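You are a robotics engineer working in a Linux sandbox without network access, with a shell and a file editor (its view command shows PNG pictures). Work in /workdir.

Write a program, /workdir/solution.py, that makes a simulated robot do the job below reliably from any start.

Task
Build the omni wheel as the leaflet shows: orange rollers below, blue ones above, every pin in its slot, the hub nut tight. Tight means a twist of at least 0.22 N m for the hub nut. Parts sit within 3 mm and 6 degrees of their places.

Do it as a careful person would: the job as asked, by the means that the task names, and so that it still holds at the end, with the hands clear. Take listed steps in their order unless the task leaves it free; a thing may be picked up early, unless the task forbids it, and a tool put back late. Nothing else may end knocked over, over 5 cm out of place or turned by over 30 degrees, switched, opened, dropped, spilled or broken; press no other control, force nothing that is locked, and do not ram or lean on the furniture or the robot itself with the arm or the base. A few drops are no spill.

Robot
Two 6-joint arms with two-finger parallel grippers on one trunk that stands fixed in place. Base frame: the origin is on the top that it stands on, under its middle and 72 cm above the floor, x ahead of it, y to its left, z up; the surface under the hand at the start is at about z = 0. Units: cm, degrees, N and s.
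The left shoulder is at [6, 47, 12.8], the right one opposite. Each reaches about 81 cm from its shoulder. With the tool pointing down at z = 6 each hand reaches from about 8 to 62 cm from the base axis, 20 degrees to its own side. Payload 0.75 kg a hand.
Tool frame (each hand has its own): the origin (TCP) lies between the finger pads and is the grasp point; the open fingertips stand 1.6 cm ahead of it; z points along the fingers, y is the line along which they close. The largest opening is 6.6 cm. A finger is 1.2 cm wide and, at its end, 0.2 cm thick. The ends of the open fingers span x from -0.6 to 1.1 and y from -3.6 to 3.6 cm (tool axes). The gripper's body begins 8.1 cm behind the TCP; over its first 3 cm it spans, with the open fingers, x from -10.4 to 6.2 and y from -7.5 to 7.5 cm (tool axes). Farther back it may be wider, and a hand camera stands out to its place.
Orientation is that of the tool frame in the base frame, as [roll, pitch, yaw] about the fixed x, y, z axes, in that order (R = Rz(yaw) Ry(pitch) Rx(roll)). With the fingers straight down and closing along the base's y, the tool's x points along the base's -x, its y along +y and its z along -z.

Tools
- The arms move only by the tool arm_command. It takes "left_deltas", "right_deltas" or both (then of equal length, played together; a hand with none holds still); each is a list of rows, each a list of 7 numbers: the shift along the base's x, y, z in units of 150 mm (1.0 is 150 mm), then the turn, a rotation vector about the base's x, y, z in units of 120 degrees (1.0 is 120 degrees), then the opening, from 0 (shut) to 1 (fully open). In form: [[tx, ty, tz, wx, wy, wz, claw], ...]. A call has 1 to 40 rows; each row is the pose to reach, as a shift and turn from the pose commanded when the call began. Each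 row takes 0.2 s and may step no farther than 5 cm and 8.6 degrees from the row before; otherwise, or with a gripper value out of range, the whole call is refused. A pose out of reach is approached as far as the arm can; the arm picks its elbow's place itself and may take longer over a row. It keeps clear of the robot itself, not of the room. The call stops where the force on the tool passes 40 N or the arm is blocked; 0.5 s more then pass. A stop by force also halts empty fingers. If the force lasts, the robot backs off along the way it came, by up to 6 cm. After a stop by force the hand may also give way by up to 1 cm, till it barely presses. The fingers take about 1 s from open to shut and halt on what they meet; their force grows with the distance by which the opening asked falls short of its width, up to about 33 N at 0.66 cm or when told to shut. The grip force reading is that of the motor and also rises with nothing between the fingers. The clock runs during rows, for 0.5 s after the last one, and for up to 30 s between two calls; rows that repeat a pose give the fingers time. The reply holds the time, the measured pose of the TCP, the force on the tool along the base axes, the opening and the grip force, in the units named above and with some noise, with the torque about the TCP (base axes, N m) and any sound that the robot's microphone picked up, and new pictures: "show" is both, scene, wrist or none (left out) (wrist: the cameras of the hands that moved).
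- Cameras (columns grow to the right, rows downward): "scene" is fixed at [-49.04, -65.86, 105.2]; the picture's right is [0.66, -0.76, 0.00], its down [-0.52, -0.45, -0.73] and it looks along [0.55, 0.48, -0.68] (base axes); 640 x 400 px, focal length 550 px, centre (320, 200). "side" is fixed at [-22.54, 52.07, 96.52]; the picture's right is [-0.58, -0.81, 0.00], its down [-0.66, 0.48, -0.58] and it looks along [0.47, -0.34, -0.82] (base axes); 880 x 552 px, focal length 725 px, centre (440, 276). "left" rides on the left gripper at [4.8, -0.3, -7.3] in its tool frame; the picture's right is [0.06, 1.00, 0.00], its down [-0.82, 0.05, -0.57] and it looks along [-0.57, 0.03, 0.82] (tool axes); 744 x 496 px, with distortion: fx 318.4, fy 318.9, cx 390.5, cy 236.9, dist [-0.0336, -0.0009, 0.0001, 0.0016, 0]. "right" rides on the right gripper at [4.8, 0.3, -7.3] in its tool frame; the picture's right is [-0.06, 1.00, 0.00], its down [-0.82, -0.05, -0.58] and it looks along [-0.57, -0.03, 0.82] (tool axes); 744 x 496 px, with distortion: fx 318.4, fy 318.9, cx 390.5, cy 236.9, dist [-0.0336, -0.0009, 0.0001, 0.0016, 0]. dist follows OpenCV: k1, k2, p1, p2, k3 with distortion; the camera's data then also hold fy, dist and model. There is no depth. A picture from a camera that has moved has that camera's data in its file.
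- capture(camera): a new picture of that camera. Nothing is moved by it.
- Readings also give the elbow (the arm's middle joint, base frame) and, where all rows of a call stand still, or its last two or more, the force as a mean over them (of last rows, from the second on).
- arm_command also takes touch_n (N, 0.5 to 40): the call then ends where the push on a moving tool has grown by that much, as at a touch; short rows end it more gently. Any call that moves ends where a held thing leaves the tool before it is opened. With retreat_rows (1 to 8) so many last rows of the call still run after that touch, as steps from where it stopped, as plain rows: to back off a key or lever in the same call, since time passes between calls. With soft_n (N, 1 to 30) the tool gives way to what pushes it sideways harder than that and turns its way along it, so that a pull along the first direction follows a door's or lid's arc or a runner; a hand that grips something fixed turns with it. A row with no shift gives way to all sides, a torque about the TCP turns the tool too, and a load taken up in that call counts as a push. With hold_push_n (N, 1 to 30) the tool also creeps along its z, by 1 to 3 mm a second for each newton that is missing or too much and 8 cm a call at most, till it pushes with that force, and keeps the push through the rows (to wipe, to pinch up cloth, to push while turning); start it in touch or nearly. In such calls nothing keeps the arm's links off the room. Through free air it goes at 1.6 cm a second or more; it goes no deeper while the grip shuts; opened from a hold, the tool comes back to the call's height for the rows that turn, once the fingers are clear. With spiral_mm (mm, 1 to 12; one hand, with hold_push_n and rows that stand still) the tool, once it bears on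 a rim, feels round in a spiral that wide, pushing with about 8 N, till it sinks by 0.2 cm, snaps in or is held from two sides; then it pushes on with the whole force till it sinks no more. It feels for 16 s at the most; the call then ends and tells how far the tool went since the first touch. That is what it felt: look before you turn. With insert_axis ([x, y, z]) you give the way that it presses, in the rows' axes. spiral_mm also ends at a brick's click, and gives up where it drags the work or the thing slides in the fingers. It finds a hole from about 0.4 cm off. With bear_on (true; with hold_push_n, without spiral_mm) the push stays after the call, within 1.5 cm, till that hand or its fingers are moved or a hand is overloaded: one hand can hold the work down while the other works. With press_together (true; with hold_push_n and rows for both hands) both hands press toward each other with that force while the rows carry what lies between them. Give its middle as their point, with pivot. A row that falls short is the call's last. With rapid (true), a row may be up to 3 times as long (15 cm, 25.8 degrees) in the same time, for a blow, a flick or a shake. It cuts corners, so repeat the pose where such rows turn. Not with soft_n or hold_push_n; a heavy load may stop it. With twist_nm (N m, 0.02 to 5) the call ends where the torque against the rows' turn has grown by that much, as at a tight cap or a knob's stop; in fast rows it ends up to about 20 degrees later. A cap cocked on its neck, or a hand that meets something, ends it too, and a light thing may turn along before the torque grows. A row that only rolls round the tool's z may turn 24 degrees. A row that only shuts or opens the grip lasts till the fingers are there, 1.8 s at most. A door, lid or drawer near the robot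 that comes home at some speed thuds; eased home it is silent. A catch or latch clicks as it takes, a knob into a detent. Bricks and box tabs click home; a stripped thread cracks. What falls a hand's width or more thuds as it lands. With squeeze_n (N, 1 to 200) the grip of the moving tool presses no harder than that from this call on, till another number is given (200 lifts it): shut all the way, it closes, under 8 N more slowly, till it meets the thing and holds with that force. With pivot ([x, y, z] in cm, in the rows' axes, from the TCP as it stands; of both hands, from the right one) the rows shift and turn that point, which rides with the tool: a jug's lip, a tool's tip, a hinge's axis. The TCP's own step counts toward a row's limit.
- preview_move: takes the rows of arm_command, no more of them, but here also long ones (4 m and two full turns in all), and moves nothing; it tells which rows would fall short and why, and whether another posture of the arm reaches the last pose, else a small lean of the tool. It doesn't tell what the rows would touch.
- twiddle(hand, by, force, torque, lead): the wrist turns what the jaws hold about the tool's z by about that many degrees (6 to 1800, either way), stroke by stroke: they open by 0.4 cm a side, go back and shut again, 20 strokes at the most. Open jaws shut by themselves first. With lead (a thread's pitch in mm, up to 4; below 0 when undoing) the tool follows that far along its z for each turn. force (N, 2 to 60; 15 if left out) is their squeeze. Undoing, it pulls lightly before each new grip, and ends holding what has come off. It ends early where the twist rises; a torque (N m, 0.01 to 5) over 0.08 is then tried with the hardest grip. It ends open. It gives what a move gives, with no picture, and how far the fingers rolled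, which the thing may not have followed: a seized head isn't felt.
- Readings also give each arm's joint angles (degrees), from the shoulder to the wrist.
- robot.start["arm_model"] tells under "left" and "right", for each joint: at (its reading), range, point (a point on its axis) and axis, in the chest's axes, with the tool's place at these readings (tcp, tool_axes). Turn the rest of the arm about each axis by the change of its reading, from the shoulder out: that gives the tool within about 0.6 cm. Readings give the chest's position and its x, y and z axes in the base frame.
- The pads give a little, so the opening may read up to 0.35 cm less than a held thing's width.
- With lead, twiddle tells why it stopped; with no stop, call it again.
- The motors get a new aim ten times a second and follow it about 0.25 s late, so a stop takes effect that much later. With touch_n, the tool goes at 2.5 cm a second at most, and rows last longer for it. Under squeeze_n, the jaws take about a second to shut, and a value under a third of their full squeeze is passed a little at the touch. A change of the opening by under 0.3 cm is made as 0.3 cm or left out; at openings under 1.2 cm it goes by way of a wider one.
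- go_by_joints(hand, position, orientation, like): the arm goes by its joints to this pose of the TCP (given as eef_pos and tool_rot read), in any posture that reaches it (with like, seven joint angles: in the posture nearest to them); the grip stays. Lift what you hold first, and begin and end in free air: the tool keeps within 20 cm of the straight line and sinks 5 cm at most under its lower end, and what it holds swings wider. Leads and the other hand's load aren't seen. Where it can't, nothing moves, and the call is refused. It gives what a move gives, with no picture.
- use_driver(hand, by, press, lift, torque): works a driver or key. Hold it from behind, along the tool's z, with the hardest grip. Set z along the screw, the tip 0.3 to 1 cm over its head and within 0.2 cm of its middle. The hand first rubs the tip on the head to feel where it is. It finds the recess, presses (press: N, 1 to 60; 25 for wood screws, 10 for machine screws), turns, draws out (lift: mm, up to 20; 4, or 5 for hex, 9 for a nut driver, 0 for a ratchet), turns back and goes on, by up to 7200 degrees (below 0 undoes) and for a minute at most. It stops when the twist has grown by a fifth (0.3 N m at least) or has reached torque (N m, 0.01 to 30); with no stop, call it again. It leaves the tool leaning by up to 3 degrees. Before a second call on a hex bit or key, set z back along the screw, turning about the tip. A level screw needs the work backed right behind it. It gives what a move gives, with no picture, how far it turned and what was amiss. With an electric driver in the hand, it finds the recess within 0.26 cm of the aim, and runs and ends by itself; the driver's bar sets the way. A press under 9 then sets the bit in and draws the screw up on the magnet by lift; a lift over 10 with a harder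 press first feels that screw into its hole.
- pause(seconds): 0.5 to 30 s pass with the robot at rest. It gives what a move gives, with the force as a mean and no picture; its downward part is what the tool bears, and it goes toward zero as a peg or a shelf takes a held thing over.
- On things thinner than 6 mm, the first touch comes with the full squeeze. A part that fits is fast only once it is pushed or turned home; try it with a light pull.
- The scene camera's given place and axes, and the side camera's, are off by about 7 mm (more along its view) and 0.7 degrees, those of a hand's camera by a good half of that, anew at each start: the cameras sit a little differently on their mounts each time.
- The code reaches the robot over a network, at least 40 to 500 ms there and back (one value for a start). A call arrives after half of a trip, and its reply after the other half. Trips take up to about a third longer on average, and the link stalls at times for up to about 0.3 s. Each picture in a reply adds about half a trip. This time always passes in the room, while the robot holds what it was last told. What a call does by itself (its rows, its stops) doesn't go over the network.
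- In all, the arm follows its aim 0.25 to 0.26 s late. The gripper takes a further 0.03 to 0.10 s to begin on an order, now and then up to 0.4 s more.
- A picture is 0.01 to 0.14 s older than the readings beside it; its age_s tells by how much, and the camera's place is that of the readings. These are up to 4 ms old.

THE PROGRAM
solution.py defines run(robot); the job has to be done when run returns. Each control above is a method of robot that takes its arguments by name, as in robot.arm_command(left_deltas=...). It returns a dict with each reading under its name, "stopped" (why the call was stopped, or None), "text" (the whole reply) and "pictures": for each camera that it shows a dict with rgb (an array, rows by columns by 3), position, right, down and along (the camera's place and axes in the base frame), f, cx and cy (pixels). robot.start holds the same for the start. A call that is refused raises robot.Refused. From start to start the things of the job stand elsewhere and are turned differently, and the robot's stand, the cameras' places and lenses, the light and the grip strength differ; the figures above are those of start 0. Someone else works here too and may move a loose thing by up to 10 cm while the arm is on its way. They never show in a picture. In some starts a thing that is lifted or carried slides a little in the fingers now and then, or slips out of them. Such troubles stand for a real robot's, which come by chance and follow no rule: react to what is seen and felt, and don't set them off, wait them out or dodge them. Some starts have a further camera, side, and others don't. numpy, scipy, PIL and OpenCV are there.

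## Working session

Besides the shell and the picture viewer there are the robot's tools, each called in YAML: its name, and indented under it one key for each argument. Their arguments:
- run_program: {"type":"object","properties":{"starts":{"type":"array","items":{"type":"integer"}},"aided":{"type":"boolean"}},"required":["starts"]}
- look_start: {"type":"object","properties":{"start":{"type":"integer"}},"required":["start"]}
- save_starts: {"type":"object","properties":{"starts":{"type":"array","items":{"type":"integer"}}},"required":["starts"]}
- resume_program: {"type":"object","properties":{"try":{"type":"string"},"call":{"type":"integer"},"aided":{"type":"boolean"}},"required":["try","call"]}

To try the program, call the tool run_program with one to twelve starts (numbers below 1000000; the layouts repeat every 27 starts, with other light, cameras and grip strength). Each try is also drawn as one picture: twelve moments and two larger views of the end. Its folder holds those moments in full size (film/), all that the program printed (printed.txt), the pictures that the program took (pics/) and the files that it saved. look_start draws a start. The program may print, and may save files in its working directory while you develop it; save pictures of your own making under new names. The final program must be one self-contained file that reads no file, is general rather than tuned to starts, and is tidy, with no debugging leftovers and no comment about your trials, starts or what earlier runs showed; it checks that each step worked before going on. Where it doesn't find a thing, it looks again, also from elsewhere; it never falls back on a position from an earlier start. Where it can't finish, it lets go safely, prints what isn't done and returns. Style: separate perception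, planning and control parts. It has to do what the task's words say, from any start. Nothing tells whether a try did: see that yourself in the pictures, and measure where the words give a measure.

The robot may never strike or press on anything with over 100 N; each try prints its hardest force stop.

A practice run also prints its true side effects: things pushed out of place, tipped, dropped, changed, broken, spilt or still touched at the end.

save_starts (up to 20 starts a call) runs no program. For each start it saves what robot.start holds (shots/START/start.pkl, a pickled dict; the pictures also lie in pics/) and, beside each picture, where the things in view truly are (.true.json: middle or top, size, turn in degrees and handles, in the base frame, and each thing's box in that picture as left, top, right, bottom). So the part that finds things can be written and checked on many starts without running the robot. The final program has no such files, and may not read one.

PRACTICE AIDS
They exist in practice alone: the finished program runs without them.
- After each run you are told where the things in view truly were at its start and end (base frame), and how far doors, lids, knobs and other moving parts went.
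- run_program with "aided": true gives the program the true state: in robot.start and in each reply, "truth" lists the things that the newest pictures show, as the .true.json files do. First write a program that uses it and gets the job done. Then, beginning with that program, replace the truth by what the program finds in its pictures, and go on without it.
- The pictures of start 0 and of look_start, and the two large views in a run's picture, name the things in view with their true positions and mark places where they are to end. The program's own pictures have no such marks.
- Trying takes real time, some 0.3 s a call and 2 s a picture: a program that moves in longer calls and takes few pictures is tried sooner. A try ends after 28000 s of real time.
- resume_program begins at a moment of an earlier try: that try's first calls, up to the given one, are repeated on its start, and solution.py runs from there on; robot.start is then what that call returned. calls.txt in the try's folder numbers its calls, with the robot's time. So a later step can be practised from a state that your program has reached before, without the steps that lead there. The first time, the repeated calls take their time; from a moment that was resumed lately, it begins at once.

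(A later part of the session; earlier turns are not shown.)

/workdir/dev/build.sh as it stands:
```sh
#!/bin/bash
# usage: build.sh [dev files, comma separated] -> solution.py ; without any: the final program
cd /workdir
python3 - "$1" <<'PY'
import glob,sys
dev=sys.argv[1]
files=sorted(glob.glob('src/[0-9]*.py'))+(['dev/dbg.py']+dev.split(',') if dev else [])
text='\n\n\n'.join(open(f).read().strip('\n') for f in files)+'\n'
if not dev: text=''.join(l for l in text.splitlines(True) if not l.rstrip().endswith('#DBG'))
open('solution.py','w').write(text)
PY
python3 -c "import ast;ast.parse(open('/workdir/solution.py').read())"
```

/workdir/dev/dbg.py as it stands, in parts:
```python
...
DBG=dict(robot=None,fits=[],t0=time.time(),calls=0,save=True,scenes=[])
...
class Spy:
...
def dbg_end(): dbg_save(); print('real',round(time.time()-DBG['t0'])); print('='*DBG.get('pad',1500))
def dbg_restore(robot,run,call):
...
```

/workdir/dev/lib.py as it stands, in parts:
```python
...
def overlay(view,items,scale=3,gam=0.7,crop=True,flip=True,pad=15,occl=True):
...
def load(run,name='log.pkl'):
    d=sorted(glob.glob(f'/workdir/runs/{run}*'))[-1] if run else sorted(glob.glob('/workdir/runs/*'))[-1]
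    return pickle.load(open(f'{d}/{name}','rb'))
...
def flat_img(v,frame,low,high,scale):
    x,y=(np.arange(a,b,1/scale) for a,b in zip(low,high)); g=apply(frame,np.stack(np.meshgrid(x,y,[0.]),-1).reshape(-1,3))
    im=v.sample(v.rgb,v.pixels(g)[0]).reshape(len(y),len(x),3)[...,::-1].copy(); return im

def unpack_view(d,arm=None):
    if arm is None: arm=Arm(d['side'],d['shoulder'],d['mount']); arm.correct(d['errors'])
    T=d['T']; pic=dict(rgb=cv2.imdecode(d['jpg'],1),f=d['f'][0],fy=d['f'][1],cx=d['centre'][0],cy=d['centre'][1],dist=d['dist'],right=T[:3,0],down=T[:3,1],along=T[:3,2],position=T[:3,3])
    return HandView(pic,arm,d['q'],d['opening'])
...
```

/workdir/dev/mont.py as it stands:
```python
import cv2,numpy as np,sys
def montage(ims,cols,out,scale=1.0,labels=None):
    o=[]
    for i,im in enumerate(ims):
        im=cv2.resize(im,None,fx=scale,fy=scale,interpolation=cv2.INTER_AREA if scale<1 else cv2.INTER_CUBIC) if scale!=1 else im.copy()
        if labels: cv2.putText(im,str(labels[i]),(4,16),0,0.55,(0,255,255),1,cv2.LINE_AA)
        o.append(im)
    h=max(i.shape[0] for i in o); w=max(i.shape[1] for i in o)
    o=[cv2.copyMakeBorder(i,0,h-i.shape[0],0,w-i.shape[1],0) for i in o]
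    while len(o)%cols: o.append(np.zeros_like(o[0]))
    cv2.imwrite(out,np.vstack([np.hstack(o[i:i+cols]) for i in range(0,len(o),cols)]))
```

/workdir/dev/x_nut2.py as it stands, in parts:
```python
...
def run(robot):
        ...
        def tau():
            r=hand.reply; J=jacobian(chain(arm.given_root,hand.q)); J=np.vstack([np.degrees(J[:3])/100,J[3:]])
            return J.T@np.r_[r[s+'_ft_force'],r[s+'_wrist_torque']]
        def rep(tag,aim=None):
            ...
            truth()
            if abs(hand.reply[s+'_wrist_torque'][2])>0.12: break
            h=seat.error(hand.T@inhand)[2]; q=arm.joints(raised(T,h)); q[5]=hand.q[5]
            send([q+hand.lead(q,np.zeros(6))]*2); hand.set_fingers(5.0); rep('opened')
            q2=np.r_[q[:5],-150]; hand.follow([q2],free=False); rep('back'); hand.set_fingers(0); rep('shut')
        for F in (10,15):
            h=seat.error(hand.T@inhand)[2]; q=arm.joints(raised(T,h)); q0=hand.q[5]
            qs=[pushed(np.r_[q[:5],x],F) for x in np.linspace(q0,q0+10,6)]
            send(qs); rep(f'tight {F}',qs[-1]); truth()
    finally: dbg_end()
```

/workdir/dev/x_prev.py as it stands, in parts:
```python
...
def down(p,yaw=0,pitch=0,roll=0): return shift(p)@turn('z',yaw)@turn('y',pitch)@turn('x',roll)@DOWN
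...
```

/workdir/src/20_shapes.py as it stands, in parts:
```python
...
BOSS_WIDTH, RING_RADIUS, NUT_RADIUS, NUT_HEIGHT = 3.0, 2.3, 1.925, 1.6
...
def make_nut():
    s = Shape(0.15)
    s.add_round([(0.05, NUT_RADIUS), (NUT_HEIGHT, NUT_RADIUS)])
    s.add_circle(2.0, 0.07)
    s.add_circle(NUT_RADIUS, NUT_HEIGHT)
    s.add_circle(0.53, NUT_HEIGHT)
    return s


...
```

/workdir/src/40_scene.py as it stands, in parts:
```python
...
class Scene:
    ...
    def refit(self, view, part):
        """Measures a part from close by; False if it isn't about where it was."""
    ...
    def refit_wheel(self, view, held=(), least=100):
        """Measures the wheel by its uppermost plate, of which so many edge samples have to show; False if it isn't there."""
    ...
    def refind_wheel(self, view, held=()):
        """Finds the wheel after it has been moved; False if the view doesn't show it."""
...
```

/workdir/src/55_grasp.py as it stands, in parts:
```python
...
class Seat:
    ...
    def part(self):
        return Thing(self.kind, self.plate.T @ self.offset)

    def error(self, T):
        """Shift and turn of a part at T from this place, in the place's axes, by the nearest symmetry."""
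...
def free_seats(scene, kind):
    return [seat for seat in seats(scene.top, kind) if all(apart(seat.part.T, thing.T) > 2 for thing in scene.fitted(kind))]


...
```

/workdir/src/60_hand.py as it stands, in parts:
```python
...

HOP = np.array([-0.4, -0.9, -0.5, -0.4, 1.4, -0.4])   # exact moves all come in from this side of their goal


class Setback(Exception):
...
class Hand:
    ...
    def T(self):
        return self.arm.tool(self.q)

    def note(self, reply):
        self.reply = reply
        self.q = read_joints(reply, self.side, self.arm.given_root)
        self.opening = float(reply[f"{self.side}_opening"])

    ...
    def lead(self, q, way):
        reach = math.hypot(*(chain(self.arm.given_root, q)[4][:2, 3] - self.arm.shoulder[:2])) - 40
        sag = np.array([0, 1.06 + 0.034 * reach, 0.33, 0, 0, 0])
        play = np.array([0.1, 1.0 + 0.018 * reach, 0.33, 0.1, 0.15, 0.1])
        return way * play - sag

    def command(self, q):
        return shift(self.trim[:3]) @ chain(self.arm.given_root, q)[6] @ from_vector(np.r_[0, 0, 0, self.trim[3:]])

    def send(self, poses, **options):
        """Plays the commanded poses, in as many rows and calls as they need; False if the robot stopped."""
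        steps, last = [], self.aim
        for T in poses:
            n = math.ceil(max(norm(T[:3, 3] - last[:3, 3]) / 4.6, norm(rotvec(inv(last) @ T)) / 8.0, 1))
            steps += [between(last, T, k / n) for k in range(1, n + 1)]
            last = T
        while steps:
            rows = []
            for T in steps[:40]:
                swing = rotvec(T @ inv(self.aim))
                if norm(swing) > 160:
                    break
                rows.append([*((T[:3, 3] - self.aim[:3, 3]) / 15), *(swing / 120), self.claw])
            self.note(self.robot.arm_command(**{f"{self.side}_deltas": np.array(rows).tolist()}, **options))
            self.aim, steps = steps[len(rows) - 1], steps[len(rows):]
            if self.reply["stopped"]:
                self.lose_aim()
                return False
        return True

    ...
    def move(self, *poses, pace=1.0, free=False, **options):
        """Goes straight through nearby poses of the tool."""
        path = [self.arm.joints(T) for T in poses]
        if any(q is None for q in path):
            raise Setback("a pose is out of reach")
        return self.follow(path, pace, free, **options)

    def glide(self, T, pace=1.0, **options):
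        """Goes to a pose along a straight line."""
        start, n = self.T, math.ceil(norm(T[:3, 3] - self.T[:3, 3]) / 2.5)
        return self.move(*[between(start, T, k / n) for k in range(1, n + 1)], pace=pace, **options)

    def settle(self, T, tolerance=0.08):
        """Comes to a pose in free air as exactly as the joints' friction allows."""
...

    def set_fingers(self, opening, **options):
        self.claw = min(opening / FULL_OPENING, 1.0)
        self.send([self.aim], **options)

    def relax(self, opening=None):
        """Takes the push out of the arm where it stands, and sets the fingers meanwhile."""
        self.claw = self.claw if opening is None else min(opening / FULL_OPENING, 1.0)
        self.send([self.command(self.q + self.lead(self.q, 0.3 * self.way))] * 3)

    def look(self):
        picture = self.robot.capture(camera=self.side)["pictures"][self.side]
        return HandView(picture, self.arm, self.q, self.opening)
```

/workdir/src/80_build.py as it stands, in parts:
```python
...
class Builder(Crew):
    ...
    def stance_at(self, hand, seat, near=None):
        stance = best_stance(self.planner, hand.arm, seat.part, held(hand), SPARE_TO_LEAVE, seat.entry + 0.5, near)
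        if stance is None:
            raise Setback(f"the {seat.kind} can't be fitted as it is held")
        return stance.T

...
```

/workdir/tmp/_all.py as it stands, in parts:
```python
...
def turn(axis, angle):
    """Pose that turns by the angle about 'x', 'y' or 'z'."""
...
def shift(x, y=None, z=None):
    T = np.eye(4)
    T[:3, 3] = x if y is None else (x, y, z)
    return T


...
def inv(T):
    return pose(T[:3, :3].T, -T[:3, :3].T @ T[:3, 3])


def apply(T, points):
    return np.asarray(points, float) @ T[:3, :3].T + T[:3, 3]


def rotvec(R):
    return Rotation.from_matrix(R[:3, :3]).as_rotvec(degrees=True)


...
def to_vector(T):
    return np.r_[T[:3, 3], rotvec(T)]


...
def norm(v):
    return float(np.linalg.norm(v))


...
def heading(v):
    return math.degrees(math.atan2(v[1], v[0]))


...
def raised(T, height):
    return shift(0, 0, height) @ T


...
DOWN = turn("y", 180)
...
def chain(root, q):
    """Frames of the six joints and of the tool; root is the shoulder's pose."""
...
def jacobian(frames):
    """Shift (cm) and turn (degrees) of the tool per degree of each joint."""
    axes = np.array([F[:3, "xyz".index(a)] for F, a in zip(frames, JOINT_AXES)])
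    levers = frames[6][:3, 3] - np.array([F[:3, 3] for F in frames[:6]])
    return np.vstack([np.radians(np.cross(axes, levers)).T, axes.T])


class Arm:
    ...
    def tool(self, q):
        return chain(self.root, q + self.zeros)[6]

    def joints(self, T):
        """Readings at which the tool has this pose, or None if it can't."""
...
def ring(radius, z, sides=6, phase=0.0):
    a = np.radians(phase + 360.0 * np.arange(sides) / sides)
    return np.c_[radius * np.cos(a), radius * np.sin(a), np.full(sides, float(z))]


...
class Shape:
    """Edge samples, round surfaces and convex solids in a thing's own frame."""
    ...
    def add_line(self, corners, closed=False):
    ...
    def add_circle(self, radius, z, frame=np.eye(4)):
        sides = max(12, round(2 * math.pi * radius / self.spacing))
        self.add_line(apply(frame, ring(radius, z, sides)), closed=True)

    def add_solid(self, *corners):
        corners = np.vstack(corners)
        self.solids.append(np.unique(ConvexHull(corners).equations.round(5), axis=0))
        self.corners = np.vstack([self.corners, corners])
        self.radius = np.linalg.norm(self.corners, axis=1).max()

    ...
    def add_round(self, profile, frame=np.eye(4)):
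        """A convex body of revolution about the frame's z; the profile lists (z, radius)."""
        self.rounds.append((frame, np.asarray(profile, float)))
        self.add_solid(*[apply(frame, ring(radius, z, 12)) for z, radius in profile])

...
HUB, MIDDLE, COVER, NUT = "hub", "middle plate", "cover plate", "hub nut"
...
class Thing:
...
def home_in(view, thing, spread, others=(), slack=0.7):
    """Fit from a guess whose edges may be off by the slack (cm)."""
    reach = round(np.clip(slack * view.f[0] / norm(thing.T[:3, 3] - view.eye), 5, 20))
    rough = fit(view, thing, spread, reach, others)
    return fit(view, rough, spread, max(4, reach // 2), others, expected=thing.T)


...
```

resume_program:
  try: "016_start21"
  call: 334
  aided: true

```text
start 21: the program ran to its end; ended at 839 s after 64 calls; force stops 0; side effects: omni nut is still touched; picture: runs/018_start21/film.png
truly, at the start (base frame, cm): wheel hub middle [31.8, -4.6, 4.0], turned -94.0 degrees; middle plate middle [38.3, 40.4, 2.2], turned 115.0 degrees; cover plate middle [25.7, -47.1, 1.1], turned -100.0 degrees; roller middle [12.0, -2.8, 1.1], turned 120.0 degrees; roller middle [46.9, -4.0, 1.1], turned -170.0 degrees; roller middle [47.5, 10.1, 1.1], turned -112.0 degrees; roller middle [12.8, 25.5, 1.1], turned 22.0 degrees; roller middle [6.4, 8.3, 1.1], turned -176.0 degrees; roller middle [41.6, 28.0, 1.1], turned 88.0 degrees; roller middle [12.5, -13.3, 1.1], turned -53.0 degrees; roller middle [20.0, -20.2, 1.1], turned -79.0 degrees; roller middle [47.6, -25.9, 1.1], turned -79.0 degrees; roller middle [53.6, -50.3, 1.1], turned 31.0 degrees; roller middle [46.5, -9.9, 1.1], turned -170.0 degrees; roller middle [40.6, -33.7, 1.1], turned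 174.0 degrees; hub nut middle [46.3, -18.0, 0.8], turned 9.0 degrees
truly, at the end (base frame, cm): wheel hub middle [32.2, -4.5, 4.0], turned -94.0 degrees; middle plate middle [32.2, -4.4, 3.9], turned 86.0 degrees; cover plate middle [32.2, -4.4, 5.3], turned -94.0 degrees; roller middle [31.9, -9.6, 1.5], turned 177.0 degrees; roller middle [36.5, -7.3, 1.5], turned -124.0 degrees; roller middle [32.6, 0.6, 1.5], turned -4.0 degrees; roller middle [27.6, -6.7, 1.5], turned -64.0 degrees; roller middle [36.8, -2.2, 1.5], turned 116.0 degrees; roller middle [34.5, -9.0, 4.0], turned 26.0 degrees; roller middle [29.9, 0.2, 4.0], turned -153.0 degrees; roller middle [37.3, -4.7, 4.0], turned -94.0 degrees; roller middle [27.1, -4.0, 4.0], turned 86.0 degrees; roller middle [35.1, -0.2, 4.0], turned 147.0 degrees; roller middle [29.4, -8.7, 4.0], turned 146.0 degrees; hub nut middle [32.2, -4.5, 7.5], turned -31.0 degrees; roller rest middle [31.9, 10.5, 1.0], turned -90.0 degrees
7 ] spin -150 F [-1.2 -3.1 -2.1] M [ 0.14 -0.07 -0.03] open 5.0 tau [-0.33  1.01  1.35 -0.12  0.51  0.03] 
shut err [ 0.09  0.01  0.4   0.22 -2.69] spin -150 F [2.4 3.9 0.1] M [-0.28 -0.02 -0.03] open 3.92 tau [-0.04  0.01 -1.03 -0.14 -0.69  0.03] 
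stroke err [ 0.04  0.06  0.31 -0.87 -1.15] spin -70 F [ 2.   3.4 11.7] M [-0.32  0.28  0.03] open 3.92 tau [ 0.06 -5.58 -4.14  0.15 -0.45 -0.02] [-0.13  0.22  0.16  0.14  0.08  0.1 ]
stroke err [0.07 0.04 0.24 0.35 0.04] spin 10 F [0.5 0.3 7.9] M [-0.15 -0.08  0.04] open 3.92 tau [-0.1  -3.89 -2.42 -0.16 -0.08 -0.04] [-0.03  0.17  0.28  0.14 -0.03  0.5 ]
stroke err [ 0.11  0.03  0.19  1.65 -0.9 ] spin 89 F [ 2.6  2.6 11.2] M [-0.33  0.02  0.11] open 3.92 tau [-0.32 -5.45 -4.02 -0.27 -0.5  -0.11] [-0.01  0.16  0.32  0.15 -0.16  0.7 ]
stroke err [ 0.1  -0.01  0.15  1.15 -2.19] spin 154 F [-3.6 -5.8  5.2] M [ 0.17 -0.23  0.04] open 3.92 tau [ 0.07 -2.61  0.01 -0.09  1.07 -0.05] [-0.02  0.19  0.29  0.14 -0.23  0.5 ]
    truth [('hub nut', [32.3, -4.4, 7.5], 69.0), ('wheel hub', [32.3, -4.4, 4.0], -94.0), ('cover plate', [32.3, -4.4, 5.3], -94.0)]
opened err [ 0.01 -0.02  0.2   1.1  -1.93] spin 155 F [-1.9 -2.3 -0.6] M [-0.13  0.    0.03] open 5.0 tau [ 0.24  0.52  1.08 -0.01  0.71 -0.03] 
back err [ 0.08  0.01  0.35  0.26 -2.6 ] spin -150 F [ 1.9  2.9 -0.6] M [-0.11  0.01  0.  ] open 5.0 tau [-0.06  0.27 -0.65 -0.06 -0.59  0.  ] 
shut err [ 0.11 -0.01  0.35  0.22 -2.71] spin -150 F [6.5 9.7 4.2] M [-0.31  0.14  0.02] open 3.88 tau [-0.24 -2.19 -4.04 -0.08 -2.03 -0.01] 
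stroke err [-0.03 -0.15  0.27 -1.12 -0.71] spin -71 F [ 1.5  1.5 17. ] M [-0.44  0.13  0.13] open 3.84 tau [-0.12 -8.12 -5.17 -0.14 -0.06 -0.12] [ 0.04  0.14  0.3   0.13 -0.5   0.6 ]
    truth [('hub nut', [32.2, -4.5, 7.5], -11.0), ('wheel hub', [32.2, -4.5, 4.0], -94.0), ('cover plate', [32.2, -4.4, 5.3], -94.0)]
tight 10 err [-0.05 -0.14  0.26 -1.02 -0.58] spin -61 F [ 1.7  2.2 19.4] M [-0.26  0.12  0.14] open 3.84 tau [-0.01 -9.5  -6.24 -0.01 -0.38 -0.13] [ 0.04  0.8   0.51  0.13 -0.31  0.4 ]
    truth [('hub nut', [32.2, -4.5, 7.5], -21.0), ('wheel hub', [32.2, -4.5, 4.0], -94.0), ('cover plate', [32.2, -4.4, 5.3], -94.0)]
tight 15 err [-0.05 -0.12  0.21 -0.8  -0.46] spin -52 F [-0.6 -1.  19.6] M [-0.06 -0.04  0.07] open 3.84 tau [ 0.07 -9.71 -5.51  0.03  0.14 -0.07] [ 0.08  1.42  0.68  0.04 -0.    0.5 ]
    truth [('hub nut', [32.2, -4.5, 7.5], -31.0), ('wheel hub', [32.2, -4.5, 4.0], -94.0), ('cover plate', [32.2, -4.4, 5.3], -94.0)]
real 351
```

```bash
cd /workdir && cat runs/018_start21/printed.txt | cut -c1-220
```

```text
hover err [-0.03 -0.03  1.94 -0.42 -0.49] spin -11 F [1.  2.2 1.5] M [-0.06 -0.01  0.05] open 3.84 tau [ 0.19 -0.75 -1.02  0.02 -0.44 -0.05] 
[[-1.    0.01 -0.02  0.03]
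 [ 0.01  1.   -0.01  0.03]
 [ 0.02 -0.01 -1.    2.37]
 [ 0.    0.    0.    1.  ]]
    truth [('hub nut', [32.2, -4.5, 9.3], 7.0), ('wheel hub', [32.2, -4.5, 4.0], -92.0), ('cover plate', [32.2, -4.4, 5.3], -92.0)]
down err [-0.    0.    0.77 -0.09  0.29] spin -11 F [1.  2.  2.4] M [-0.22  0.12  0.06] open 3.84 tau [ 0.15 -1.02 -1.05  0.03 -0.21 -0.05] 
    truth [('hub nut', [32.2, -4.5, 8.1], 7.0), ('wheel hub', [32.2, -4.5, 4.0], -92.0), ('cover plate', [32.3, -4.4, 5.3], -92.0)]
push 3 err [-0.    0.    0.76 -0.1   0.3 ] spin -11 F [-1.3 -0.2  4.1] M [-0.02  0.04 -0.03] open 3.84 tau [ 0.47 -1.98 -0.96  0.25  0.19  0.03] [ 0.03 -0.28 -0.09 -0.07  0.1   0.09]
push 6 err [-0.01  0.    0.76 -0.1   0.31] spin -11 F [-2.3 -3.3  5.2] M [ 0.12 -0.05  0.01] open 3.84 tau [ 0.14 -2.6  -0.63  0.08  0.64 -0.01] [ 0.04  0.04  0.13 -0.07  0.12  0.09]
push 10 err [-0.02  0.01  0.75 -0.33  0.48] spin -11 F [-4.1 -7.4  7.9] M [ 0.31  0.   -0.03] open 3.88 tau [-0.2  -3.94 -0.41  0.12  1.39  0.03] [-0.02  0.27  0.75  0.05 -0.23 -0.11]
push 15 err [-0.01  0.03  0.72 -0.13  0.32] spin -11 F [ 6.4  9.4 18.7] M [-0.27  0.07 -0.01] open 3.88 tau [-0.3  -9.45 -8.32 -0.03 -2.12  0.02] [ 0.02  0.95  0.83 -0.04  0.19 -0.11]
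push 5 err [-0.01  0.    0.75 -0.1   0.31] spin -11 F [-2.7 -3.1  3.9] M [ 0.21 -0.1  -0.02] open 3.88 tau [ 0.33 -2.05 -0.33  0.17  0.56  0.01] [ 0.03 -0.07  0.05 -0.07  0.12 -0.11]
    truth [('hub nut', [32.2, -4.5, 8.1], 8.0), ('wheel hub', [32.2, -4.5, 4.0], -92.0), ('cover plate', [32.3, -4.4, 5.3], -92.0)]
stroke err [ 0.   -0.02  0.66  1.27 -0.14] spin 68 F [-0.7 -1.8  9.5] M [-0.34 -0.16  0.06] open 3.84 tau [-0.11 -4.48 -2.13 -0.34  0.53 -0.06] [-0.02  0.05  0.44  0.15 -0.54  0.5 ]
stroke err [ 0.02 -0.05  0.61  1.1  -1.8 ] spin 148 F [ 1.7  1.8 16.1] M [-0.4   0.08  0.09] open 3.84 tau [-0.17 -7.74 -5.06 -0.16 -0.19 -0.08] [-0.03  0.1   0.43  0.14 -0.6   0.5 ]
stroke err [ 0.02 -0.05  0.61  0.98 -1.91] spin 155 F [-0.4 -2.5 12.9] M [-0.25  0.14  0.03] open 3.84 tau [-0.45 -6.08 -2.95 -0.14  0.68 -0.02] [-0.03  0.13  0.49  0.14 -0.69  0.2 ]
    truth [('hub nut', [32.2, -4.5, 8.0], -157.0), ('wheel hub', [32.2, -4.5, 4.0], -92.0), ('cover plate', [32.3, -4.4, 5.3], -92.0)]
opened err [ 0.07 -0.01  0.64  1.16 -2.05] spin 155 F [-0.3  0.9  0.1] M [-0.2   0.07  0.05] open 4.96 tau [ 0.41  0.14  0.02  0.09  0.09 -0.05] 
back err [ 0.24 -0.02  0.83  0.28 -2.82] spin -150 F [ 1.3  1.5 -1.5] M [ 0.2  -0.02  0.02] open 4.96 tau [-0.14  0.51 -0.24  0.02 -0.56 -0.02] 
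shut err [ 0.22 -0.04  0.84  0.25 -2.77] spin -150 F [ 0.1  0.5 -0.3] M [ 0.1  -0.13  0.04] open 3.88 tau [ 0.13 -0.02 -0.19 -0.03 -0.25 -0.05] 
stroke err [-0.   -0.23  0.76 -1.24 -0.74] spin -70 F [-4.5 -8.2  8.1] M [ 0.04 -0.2   0.11] open 3.88 tau [-0.11 -3.88 -0.1  -0.24  1.68 -0.12] [ 0.09  0.16  0.27  0.25 -0.51  0.5 ]
stroke err [-0.18  0.01  0.69  0.14  0.54] spin 9 F [-4.1 -3.2 10.1] M [-0.3  -0.15  0.1 ] open 3.84 tau [ 1.02 -4.7  -1.55  0.1   1.1  -0.1 ] [-0.11  0.22  0.2   0.05 -0.54  0.6 ]
stroke err [-0.04  0.29  0.64  1.75 -0.86] spin 89 F [-0.4  1.9  8.9] M [-0.45  0.08  0.08] open 3.84 tau [ 0.74 -4.08 -2.62  0.13  0.09 -0.07] [-0.31  0.17  0.32  0.05 -0.13  0.4 ]
stroke err [ 0.22  0.28  0.58  1.38 -2.57] spin 155 F [3.2 6.1 9.1] M [-0.17 -0.06  0.08] open 3.84 tau [ 0.29 -4.69 -4.44  0.   -1.33 -0.08] [-0.23  0.01  0.54  0.14  0.16  0.1 ]
    truth [('hub nut', [32.2, -4.4, 7.9], -99.0), ('wheel hub', [32.2, -4.4, 4.0], -93.0), ('cover plate', [32.3, -4.3, 5.3], -93.0)]
opened err [-0.06  0.14  0.41  1.36 -1.99] spin 155 F [-2.1 -3.3 -2.2] M [ 0.19 -0.22 -0.02] open 5.04 tau [ 0.03  0.96  1.42 -0.09  0.52  0.01] 
back err [-0.   -0.02  0.65  0.17 -2.42] spin -150 F [-4.1 -5.5 -4.5] M [ 0.14 -0.16  0.02] open 5.04 tau [ 0.34  2.27  2.96  0.01  1.2  -0.03] 
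shut err [-0.01  0.03  0.68  0.28 -2.41] spin -150 F [1.  3.7 0.1] M [-0.24 -0.06  0.  ] open 3.92 tau [ 0.53  0.   -0.83  0.05 -0.56 -0.  ] 
stroke err [-0.03  0.09  0.62 -0.87 -0.95] spin -70 F [-0.4 -0.2 10.1] M [-0.36  0.22  0.07] open 3.92 tau [ 0.19 -4.62 -2.5   0.09  0.43 -0.06] [-0.15  0.17  0.29  0.03 -0.18  0.2 ]
stroke err [0.04 0.1  0.54 0.29 0.12] spin 9 F [1.7 4.5 9.8] M [-0.18  0.02  0.06] open 3.88 tau [ 0.5  -4.91 -4.02  0.15 -0.84 -0.06] [-0.11  0.09  0.39  0.15 -0.16  0.5 ]
stroke err [ 0.06  0.03  0.47  1.59 -0.77] spin 89 F [ 2.9  3.9 11.2] M [-0.42 -0.03  0.06] open 3.88 tau [-0.17 -5.43 -4.29 -0.26 -0.7  -0.06] [-0.04  0.12  0.36  0.14 -0.29  0.5 ]
stroke err [ 0.04  0.    0.42  1.15 -2.  ] spin 155 F [ 1.   2.4 16.9] M [-0.31  0.15  0.07] open 3.88 tau [ 0.27 -8.2  -5.39  0.13 -0.27 -0.06] [-0.03  0.15  0.35  0.04 -0.4   0.4 ]
    truth [('hub nut', [32.2, -4.4, 7.8], -42.0), ('wheel hub', [32.2, -4.4, 4.0], -93.0), ('cover plate', [32.3, -4.3, 5.3], -93.0)]
opened err [ 0.12  0.08  0.44  1.35 -2.32] spin 155 F [0.7 1.7 0.9] M [-0.26  0.04  0.04] open 5.0 tau [ 0.18 -0.27 -0.51 -0.04 -0.13 -0.04] 
back err [ 0.06 -0.09  0.58  0.15 -2.57] spin -150 F [-2.7 -4.8 -3.2] M [ 0.14 -0.02  0.  ] open 5.0 tau [-0.1   1.66  2.29 -0.02  0.99 -0.  ] 
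shut err [ 0.02 -0.01  0.61  0.24 -2.56] spin -150 F [-1.1 -3.5  0.2] M [-0.01 -0.13 -0.04] open 3.92 tau [-0.48 -0.04  0.82 -0.29  0.64  0.03] 
stroke err [-0.   -0.05  0.53 -0.86 -1.  ] spin -70 F [-1.  -3.8  9.2] M [-0.1   0.01  0.06] open 3.92 tau [-0.5  -4.38 -1.67 -0.23  0.78 -0.06] [-0.01  0.29  0.04  0.05 -0.01  0.6 ]
stroke err [0.01 0.01 0.46 0.28 0.14] spin 9 F [-6.4 -9.9  7. ] M [ 0.16 -0.1   0.04] open 3.92 tau [ 0.2  -3.28  0.85  0.05  2.12 -0.05] [-0.04  0.23  0.18  0.14 -0.11  0.4 ]
stroke err [ 0.04  0.01  0.39  1.59 -0.78] spin 88 F [-0.9 -1.3 10.6] M [-0.49  0.09  0.11] open 3.92 tau [ 0.16 -4.78 -2.29 -0.13  0.71 -0.1 ] [-0.03  0.19  0.25  0.14 -0.24  0.7 ]
stroke err [ 0.06 -0.02  0.36  1.1  -2.1 ] spin 154 F [-2.  -3.6  8.8] M [-0.18 -0.2   0.12] open 3.92 tau [ 0.04 -4.2  -1.49 -0.28  0.82 -0.13] [-0.03  0.19  0.31  0.14 -0.34  0.5 ]
    truth [('hub nut', [32.2, -4.5, 7.6], 14.0), ('wheel hub', [32.2, -4.5, 4.0], -94.0), ('cover plate', [32.3, -4.4, 5.3], -94.0)]
opened err [ 0.2   0.08  0.38  1.4  -2.44] spin 155 F [-1.5 -1.4 -1.3] M [-0.22  0.04  0.04] open 5.0 tau [ 0.32  0.93  1.13  0.    0.62 -0.04] 
back err [ 0.11 -0.1   0.39  0.11 -2.7 ] spin -150 F [-1.2 -3.1 -2.1] M [ 0.14 -0.07 -0.03] open 5.0 tau [-0.33  1.01  1.35 -0.12  0.51  0.03] 
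shut err [ 0.09  0.01  0.4   0.22 -2.69] spin -150 F [2.4 3.9 0.1] M [-0.28 -0.02 -0.03] open 3.92 tau [-0.04  0.01 -1.03 -0.14 -0.69  0.03] 
stroke err [ 0.04  0.06  0.31 -0.87 -1.15] spin -70 F [ 2.   3.4 11.7] M [-0.32  0.28  0.03] open 3.92 tau [ 0.06 -5.58 -4.14  0.15 -0.45 -0.02] [-0.13  0.22  0.16  0.14  0.08  0.1 ]
stroke err [0.07 0.04 0.24 0.35 0.04] spin 10 F [0.5 0.3 7.9] M [-0.15 -0.08  0.04] open 3.92 tau [-0.1  -3.89 -2.42 -0.16 -0.08 -0.04] [-0.03  0.17  0.28  0.14 -0.03  0.5 ]
stroke err [ 0.11  0.03  0.19  1.65 -0.9 ] spin 89 F [ 2.6  2.6 11.2] M [-0.33  0.02  0.11] open 3.92 tau [-0.32 -5.45 -4.02 -0.27 -0.5  -0.11] [-0.01  0.16  0.32  0.15 -0.16  0.7 ]
stroke err [ 0.1  -0.01  0.15  1.15 -2.19] spin 154 F [-3.6 -5.8  5.2] M [ 0.17 -0.23  0.04] open 3.92 tau [ 0.07 -2.61  0.01 -0.09  1.07 -0.05] [-0.02  0.19  0.29  0.14 -0.23  0.5 ]
    truth [('hub nut', [32.3, -4.4, 7.5], 69.0), ('wheel hub', [32.3, -4.4, 4.0], -94.0), ('cover plate', [32.3, -4.4, 5.3], -94.0)]
opened err [ 0.01 -0.02  0.2   1.1  -1.93] spin 155 F [-1.9 -2.3 -0.6] M [-0.13  0.    0.03] open 5.0 tau [ 0.24  0.52  1.08 -0.01  0.71 -0.03] 
back err [ 0.08  0.01  0.35  0.26 -2.6 ] spin -150 F [ 1.9  2.9 -0.6] M [-0.11  0.01  0.  ] open 5.0 tau [-0.06  0.27 -0.65 -0.06 -0.59  0.  ] 
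shut err [ 0.11 -0.01  0.35  0.22 -2.71] spin -150 F [6.5 9.7 4.2] M [-0.31  0.14  0.02] open 3.88 tau [-0.24 -2.19 -4.04 -0.08 -2.03 -0.01] 
stroke err [-0.03 -0.15  0.27 -1.12 -0.71] spin -71 F [ 1.5  1.5 17. ] M [-0.44  0.13  0.13] open 3.84 tau [-0.12 -8.12 -5.17 -0.14 -0.06 -0.12] [ 0.04  0.14  0.3   0.13 -0.5   0.6 ]
    truth [('hub nut', [32.2, -4.5, 7.5], -11.0), ('wheel hub', [32.2, -4.5, 4.0], -94.0), ('cover plate', [32.2, -4.4, 5.3], -94.0)]
tight 10 err [-0.05 -0.14  0.26 -1.02 -0.58] spin -61 F [ 1.7  2.2 19.4] M [-0.26  0.12  0.14] open 3.84 tau [-0.01 -9.5  -6.24 -0.01 -0.38 -0.13] [ 0.04  0.8   0.51  0.13 -0.31  0.4 ]
    truth [('hub nut', [32.2, -4.5, 7.5], -21.0), ('wheel hub', [32.2, -4.5, 4.0], -94.0), ('cover plate', [32.2, -4.4, 5.3], -94.0)]
tight 15 err [-0.05 -0.12  0.21 -0.8  -0.46] spin -52 F [-0.6 -1.  19.6] M [-0.06 -0.04  0.07] open 3.84 tau [ 0.07 -9.71 -5.51  0.03  0.14 -0.07] [ 0.08  1.42  0.68  0.04 -0.    0.5 ]
    truth [('hub nut', [32.2, -4.5, 7.5], -31.0), ('wheel hub', [32.2, -4.5, 4.0], -94.0), ('cover plate', [32.2, -4.4, 5.3], -94.0)]
real 351
```

View /workdir/runs/018_start21/film.png

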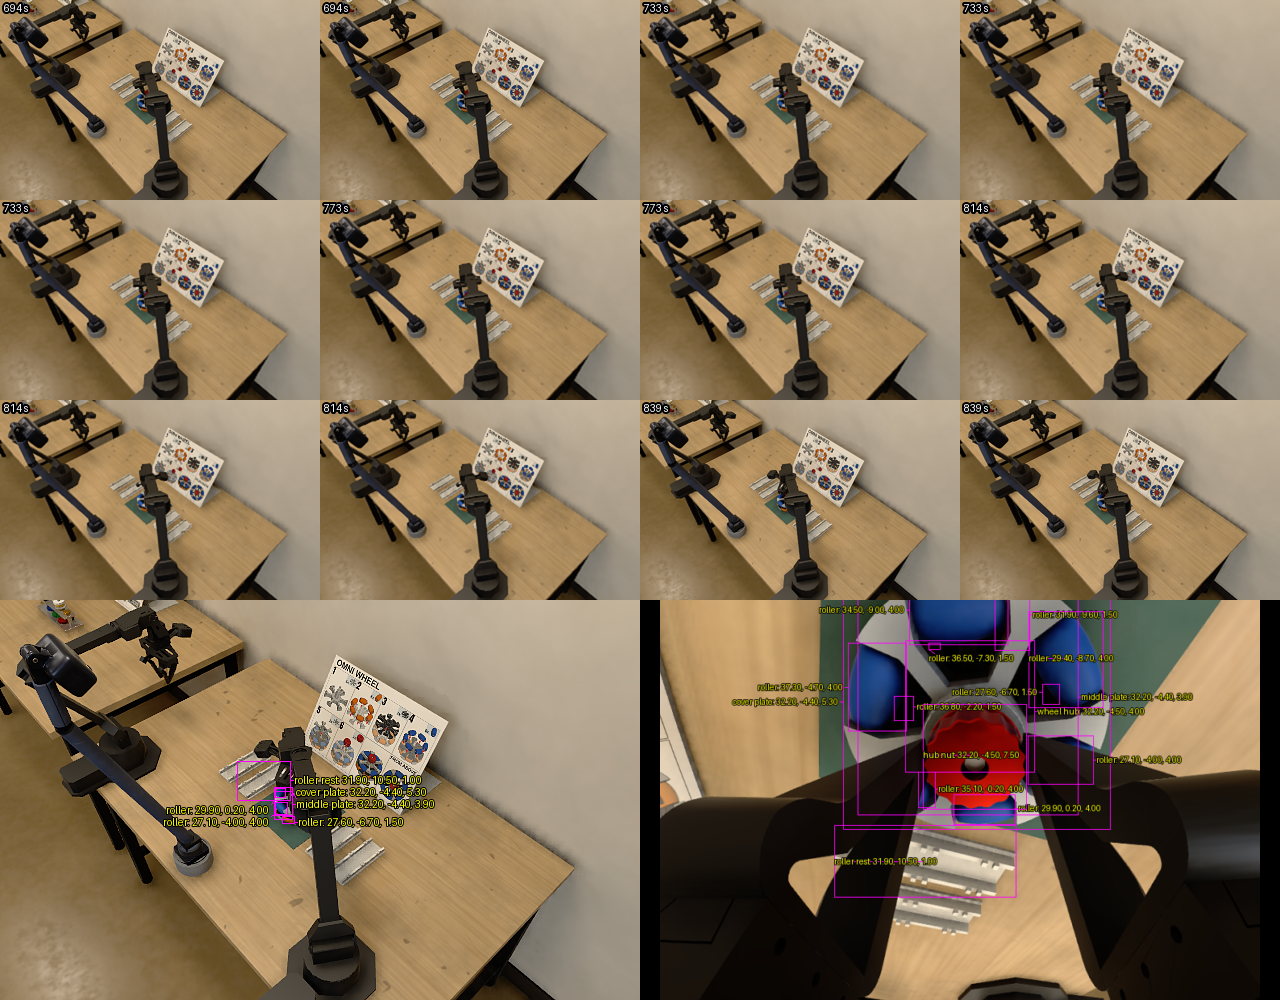

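```bash
cd /workdir && cat > dev/t34.py <<'EOF'
from lib import *
L=load('016_start21'); F=L['fits']
print([(i,f['tag'],f['kind']) for i,f in enumerate(F)][-8:])
f=[f for f in F if f['tag']=='load'][-1]; w=F[-1]
v=unpack_view(f['view'])
print('wheel',to_vector(w['T']),'nut',to_vector(inv(w['T'])@f['T']))
ims=[]
for R,Rb,zb,H in [(1.925,2.0,0.07,1.6),(1.9,2.0,0.07,1.6),(1.88,1.95,0.07,1.6),(1.95,2.0,0.07,1.6)]:
    s=Shape(0.15); s.add_round([(0.05,R),(H,R)]); s.add_circle(Rb,zb); s.add_circle(R,H); s.add_circle(0.53,H)
    t=home_in(v,Thing(NUT,f['T'],s),(0.3,0.3,0.3,4,4,0.1),slack=0.4); print(R,t.support,to_vector(inv(w['T'])@t.T)[:5]-(0,0,2.1,0,0))
    ims.append(overlay(v,[t],4))
montage(ims[:2],2,'/workdir/tmp/a.png')
EOF
cd dev && python3 t34.py
```

```text
[(157, 'load', 'cover plate'), (158, 'wheel', 'middle plate'), (159, 'refit', 'cover plate'), (160, 'refit', 'hub nut'), (161, 'load', 'hub nut'), (162, 'wheel', 'cover plate'), (163, 'load', 'hub nut'), (164, 'wheel', 'cover plate')]
wheel [32.35 -4.64  4.25  0.08 -0.07 27.41] nut [-0.02 -0.04  4.05 -0.59 -0.3  44.86]
1.925 0.5754299633303247 [-0.02 -0.04  1.95 -0.6  -0.51]
1.9 0.5877650288760176 [-0.01 -0.07  2.01 -1.13 -1.71]
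1.88 0.5819602537528462 [-0.1  -0.11  2.13 -0.62 -0.59]
1.95 0.6060261818261692 [-0.02 -0.04  1.91 -0.7   0.26]
```

View /workdir/tmp/a.png

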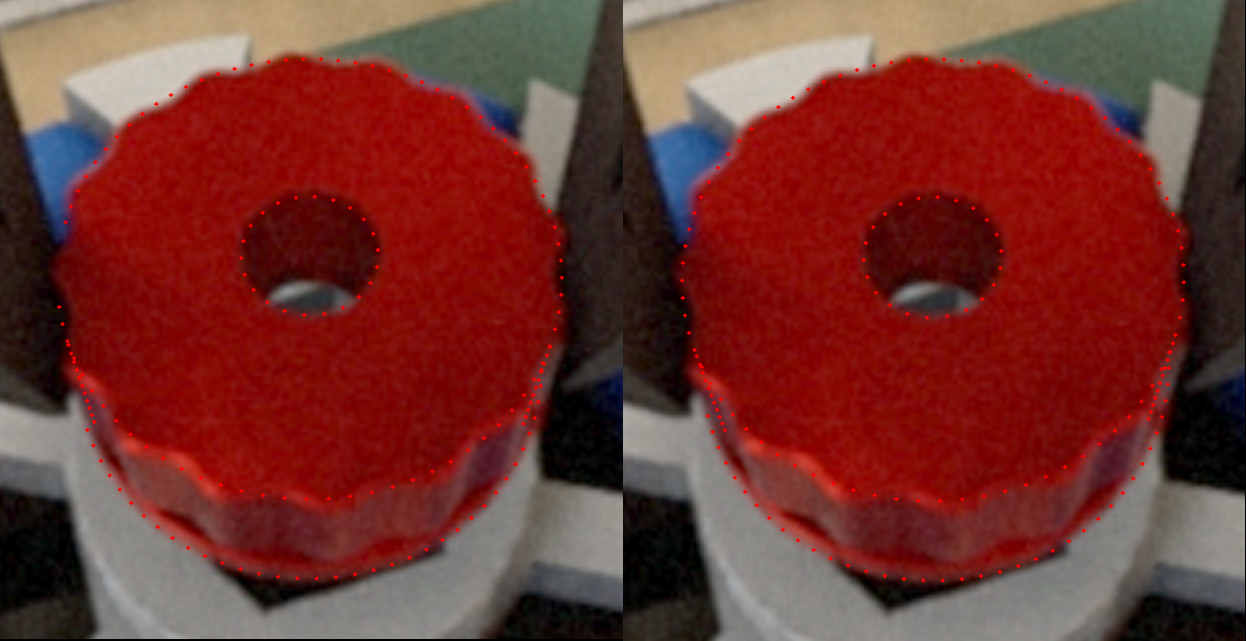

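```bash
cd /workdir && cat > dev/t35.py <<'EOF'
from lib import *
L=load('016_start21'); F=L['fits']
f=F[163]; w=F[164]
v=unpack_view(f['view'])
def nut(R,d,Rb,bore,n=16,H=1.6,zb=0.07):
    s=Shape(0.15); a=np.arange(n*4); r=R-d*np.abs(np.sin(np.pi*a/4))
    s.add_line(ring(1,H,n*4)*np.c_[r,r,np.ones(n*4)],closed=True)
    s.add_solid(ring(R-d,0.05,16),ring(R-d,H,16)); s.add_circle(Rb,zb); s.add_circle(bore,H)
    return s
ims=[];res=[]
for R in (1.93,1.96,2.0):
  for d in (0.08,0.12,0.16):
    for Rb in (1.95,2.0):
      for bore in (0.55,):
        t=max([home_in(v,Thing(NUT,f['T']@turn('z',y),nut(R,d,Rb,bore)),(0.3,0.3,0.3,4,4,10),slack=0.4) for y in (0,7,15)],key=merit); print(R,d,Rb,bore,round(t.support,2),to_vector(inv(w['T'])@t.T)[:5]-(0,0,2.1,0,0)); res.append(t)
t=max(res,key=lambda t:t.support)
ims=[overlay(v,[t],4),flat_img(v,t.T@shift(0,0,1.6),(-2.5,-2.5),(2.5,2.5),120)]
montage(ims,2,'/workdir/tmp/a.png')
EOF
cd dev && python3 t35.py
```

```text
1.93 0.08 1.95 0.55 0.7 [-0.1  -0.12  2.13  0.01 -0.57]
1.93 0.08 2.0 0.55 0.68 [-0.04 -0.11  2.07 -1.78 -0.35]
1.93 0.12 1.95 0.55 0.7 [-0.12 -0.14  2.19 -0.41 -0.51]
1.93 0.12 2.0 0.55 0.65 [-0.05 -0.11  2.13 -1.37 -1.25]
1.93 0.16 1.95 0.55 0.67 [-0.12 -0.17  2.26 -1.41 -0.73]
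1.93 0.16 2.0 0.55 0.6 [-0.05 -0.12  2.17 -1.46 -2.13]
1.96 0.08 1.95 0.55 0.71 [-0.09 -0.1   2.05  0.02  0.71]
1.96 0.08 2.0 0.55 0.69 [-0.02 -0.07  1.98 -1.06 -0.01]
1.96 0.12 1.95 0.55 0.76 [-0.1  -0.12  2.11 -0.45  0.49]
1.96 0.12 2.0 0.55 0.72 [-0.04 -0.1   2.05 -1.29 -0.64]
1.96 0.16 1.95 0.55 0.72 [-0.11 -0.14  2.18 -0.95  0.15]
1.96 0.16 2.0 0.55 0.67 [-0.05 -0.11  2.11 -1.56 -0.95]
2.0 0.08 1.95 0.55 0.69 [-0.07 -0.09  1.97 -0.41  1.55]
2.0 0.08 2.0 0.55 0.7 [-0.   -0.04  1.88 -0.47 -0.01]
2.0 0.12 1.95 0.55 0.74 [-0.08 -0.1   2.01 -0.62  1.5 ]
2.0 0.12 2.0 0.55 0.73 [-0.02 -0.07  1.95 -1.2   0.59]
2.0 0.16 1.95 0.55 0.76 [-0.09 -0.1   2.06 -0.49  0.99]
2.0 0.16 2.0 0.55 0.73 [-0.03 -0.09  2.01 -1.34 -0.22]
```

View /workdir/tmp/a.png

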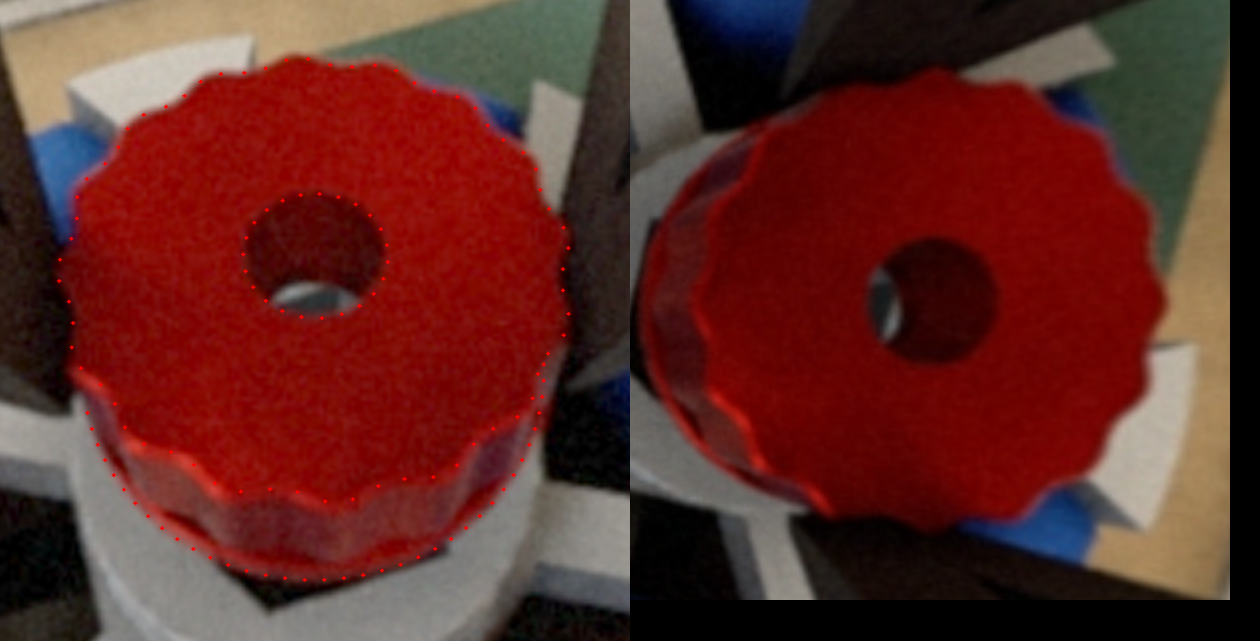

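```bash
cd /workdir && python3 - <<'EOF'
import re
p='src/20_shapes.py'; s=open(p).read(); s=s.replace("s.add_circle(0.53, NUT_HEIGHT)","s.add_circle(0.55, NUT_HEIGHT)"); open(p,'w').write(s)
p='src/60_hand.py'; s=open(p).read()
s=s.replace('''all come in from this side of their goal
''','''all come in from this side of their goal
STIFFNESS = np.array([43, 265, 227, 78, 37, 10.4])    # of the joints, in N m per radian
''')
s=s.replace('''    def send(self, poses, **options):''','''    def send(self, poses, swing=8.0, **options):''')
s=s.replace('''norm(rotvec(inv(last) @ T)) / 8.0, 1))''','''norm(rotvec(inv(last) @ T)) / swing, 1))''')
s=s.replace('''                swing = rotvec(T @ inv(self.aim))
                if norm(swing) > 160:
                    break
                rows.append([*((T[:3, 3] - self.aim[:3, 3]) / 15), *(swing / 120), self.claw])''','''                turned = rotvec(T @ inv(self.aim))
                if norm(turned) > 172:
                    break
                rows.append([*((T[:3, 3] - self.aim[:3, 3]) / 15), *(turned / 120), self.claw])''')
s=s.replace('''    def set_fingers(self''','''    def spin(self, q, angle, pace, push=0.0, **options):
        """Turns the wrist to the angle, by pace degrees a row, while the other joints stay at q and press the tool down."""
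        levers = np.degrees(jacobian(chain(self.arm.root, q + self.arm.zeros))[2]) / 100
        way = np.array([0, 1, 0, 0, 0, 0]) if push else 0.3 * self.way
        aim = q + self.lead(q, way) - np.degrees(levers * push / STIFFNESS)
        angles = np.linspace(self.q[5], angle, 2 + int(abs(angle - self.q[5]) / pace))
        return self.send([self.command(np.r_[aim[:5], a]) for a in np.r_[angles[0], angles]], swing=23.0, **options)

    def set_fingers(self''')
open(p,'w').write(s)
EOF
cat > dev/x_nut3.py <<'EOF'
def upright(arm,point):
    return arm.joints(shift(point)@turn('z',heading(point-arm.shoulder))@DOWN)
def run(robot):
    robot=Spy(robot); DBG['pad']=0
    try:
        crew=dbg_restore(robot,'016_start21',334); sc=crew.scene; hand=crew.hands[1]; seat=free_seats(sc,NUT)[0]; s=hand.side; arm=hand.arm
        T=crew.stance_at(hand,seat,hand.T); inhand=hand.load.T.copy()
        def rep(tag):
            r=hand.reply; print(int(r['time_s']),int(time.time()-DBG['t0']),tag,'tcp',apply(inv(seat.part.T),hand.T[:3,3]),'spin %.1f'%hand.q[5],'Fz',r[s+'_ft_force'][2],'Mz',r[s+'_wrist_torque'][2],'open',r[s+'_opening'],[l for l in r['text'].split('\n') if not l.startswith(('left_','right_','chest','time'))])
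        def truth():
            v=hand.look(); t={x['name']:x for x in DBG.get('truth',[])}
            print('    truth',[(k,t[k]['centre'],t[k]['yaw']) for k in ('hub nut','wheel hub') if k in t]); return v
        hand.glide(raised(T,0.4),0.5); rep('down')
        nut=Thing(NUT,hand.T@hand.load.T); hand.load=None; sc.things.append(nut)
        for k in range(10):
            q=upright(arm,np.r_[seat.part.T[:2,3],hand.T[2,3]-0.06])
            went=hand.spin(q,155,20,3,twist_nm=0.25); rep('stroke')
            if not went: break
            hand.relax(); hand.set_fingers(5.4)
            q=upright(arm,np.r_[seat.part.T[:2,3],hand.T[2,3]]); hand.spin(q,-155,22); rep('back')
            nut.T=raised(nut.T,-0.13); v=truth(); sc.refit_wheel(v); sc.refit(v,nut); print('    nut',seat.error(nut.T)[:5])
            goal=upright(arm,np.r_[seat.part.T[:2,3],nut.T[2,3]+2.3]); goal[5]=hand.q[5]; G=arm.tool(goal)
            if norm(G[:3,3]-hand.T[:3,3])>0.22: hand.settle(G,0.12); rep('settled')
            hand.set_fingers(0)
        truth(); hand.relax(); rep('relaxed'); hand.set_fingers(5.4); rep('open')
        hand.move(raised(hand.T,1.5),free=True); rep('up'); q=upright(arm,np.r_[seat.part.T[:2,3],hand.T[2,3]]); hand.spin(q,0,22)
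        v=truth(); sc.refit_wheel(v) or sc.refind_wheel(v); sc.refit(v,nut); print('    nut',seat.error(nut.T)[:5])
        G=arm.tool(upright(arm,np.r_[seat.part.T[:2,3],nut.T[2,3]+2.3])); hand.settle(G,0.12); hand.set_fingers(0); rep('gripped'); q=arm.joints(G)
        for F in (3,8,14,20):
            for k in range(4):
                hand.spin(q,hand.q[5]+3,1.5,F); rep(f'tight {F}')
            truth()
    finally: dbg_end()
EOF
dev/build.sh dev/x_nut3.py
```

```text
(no output)
```

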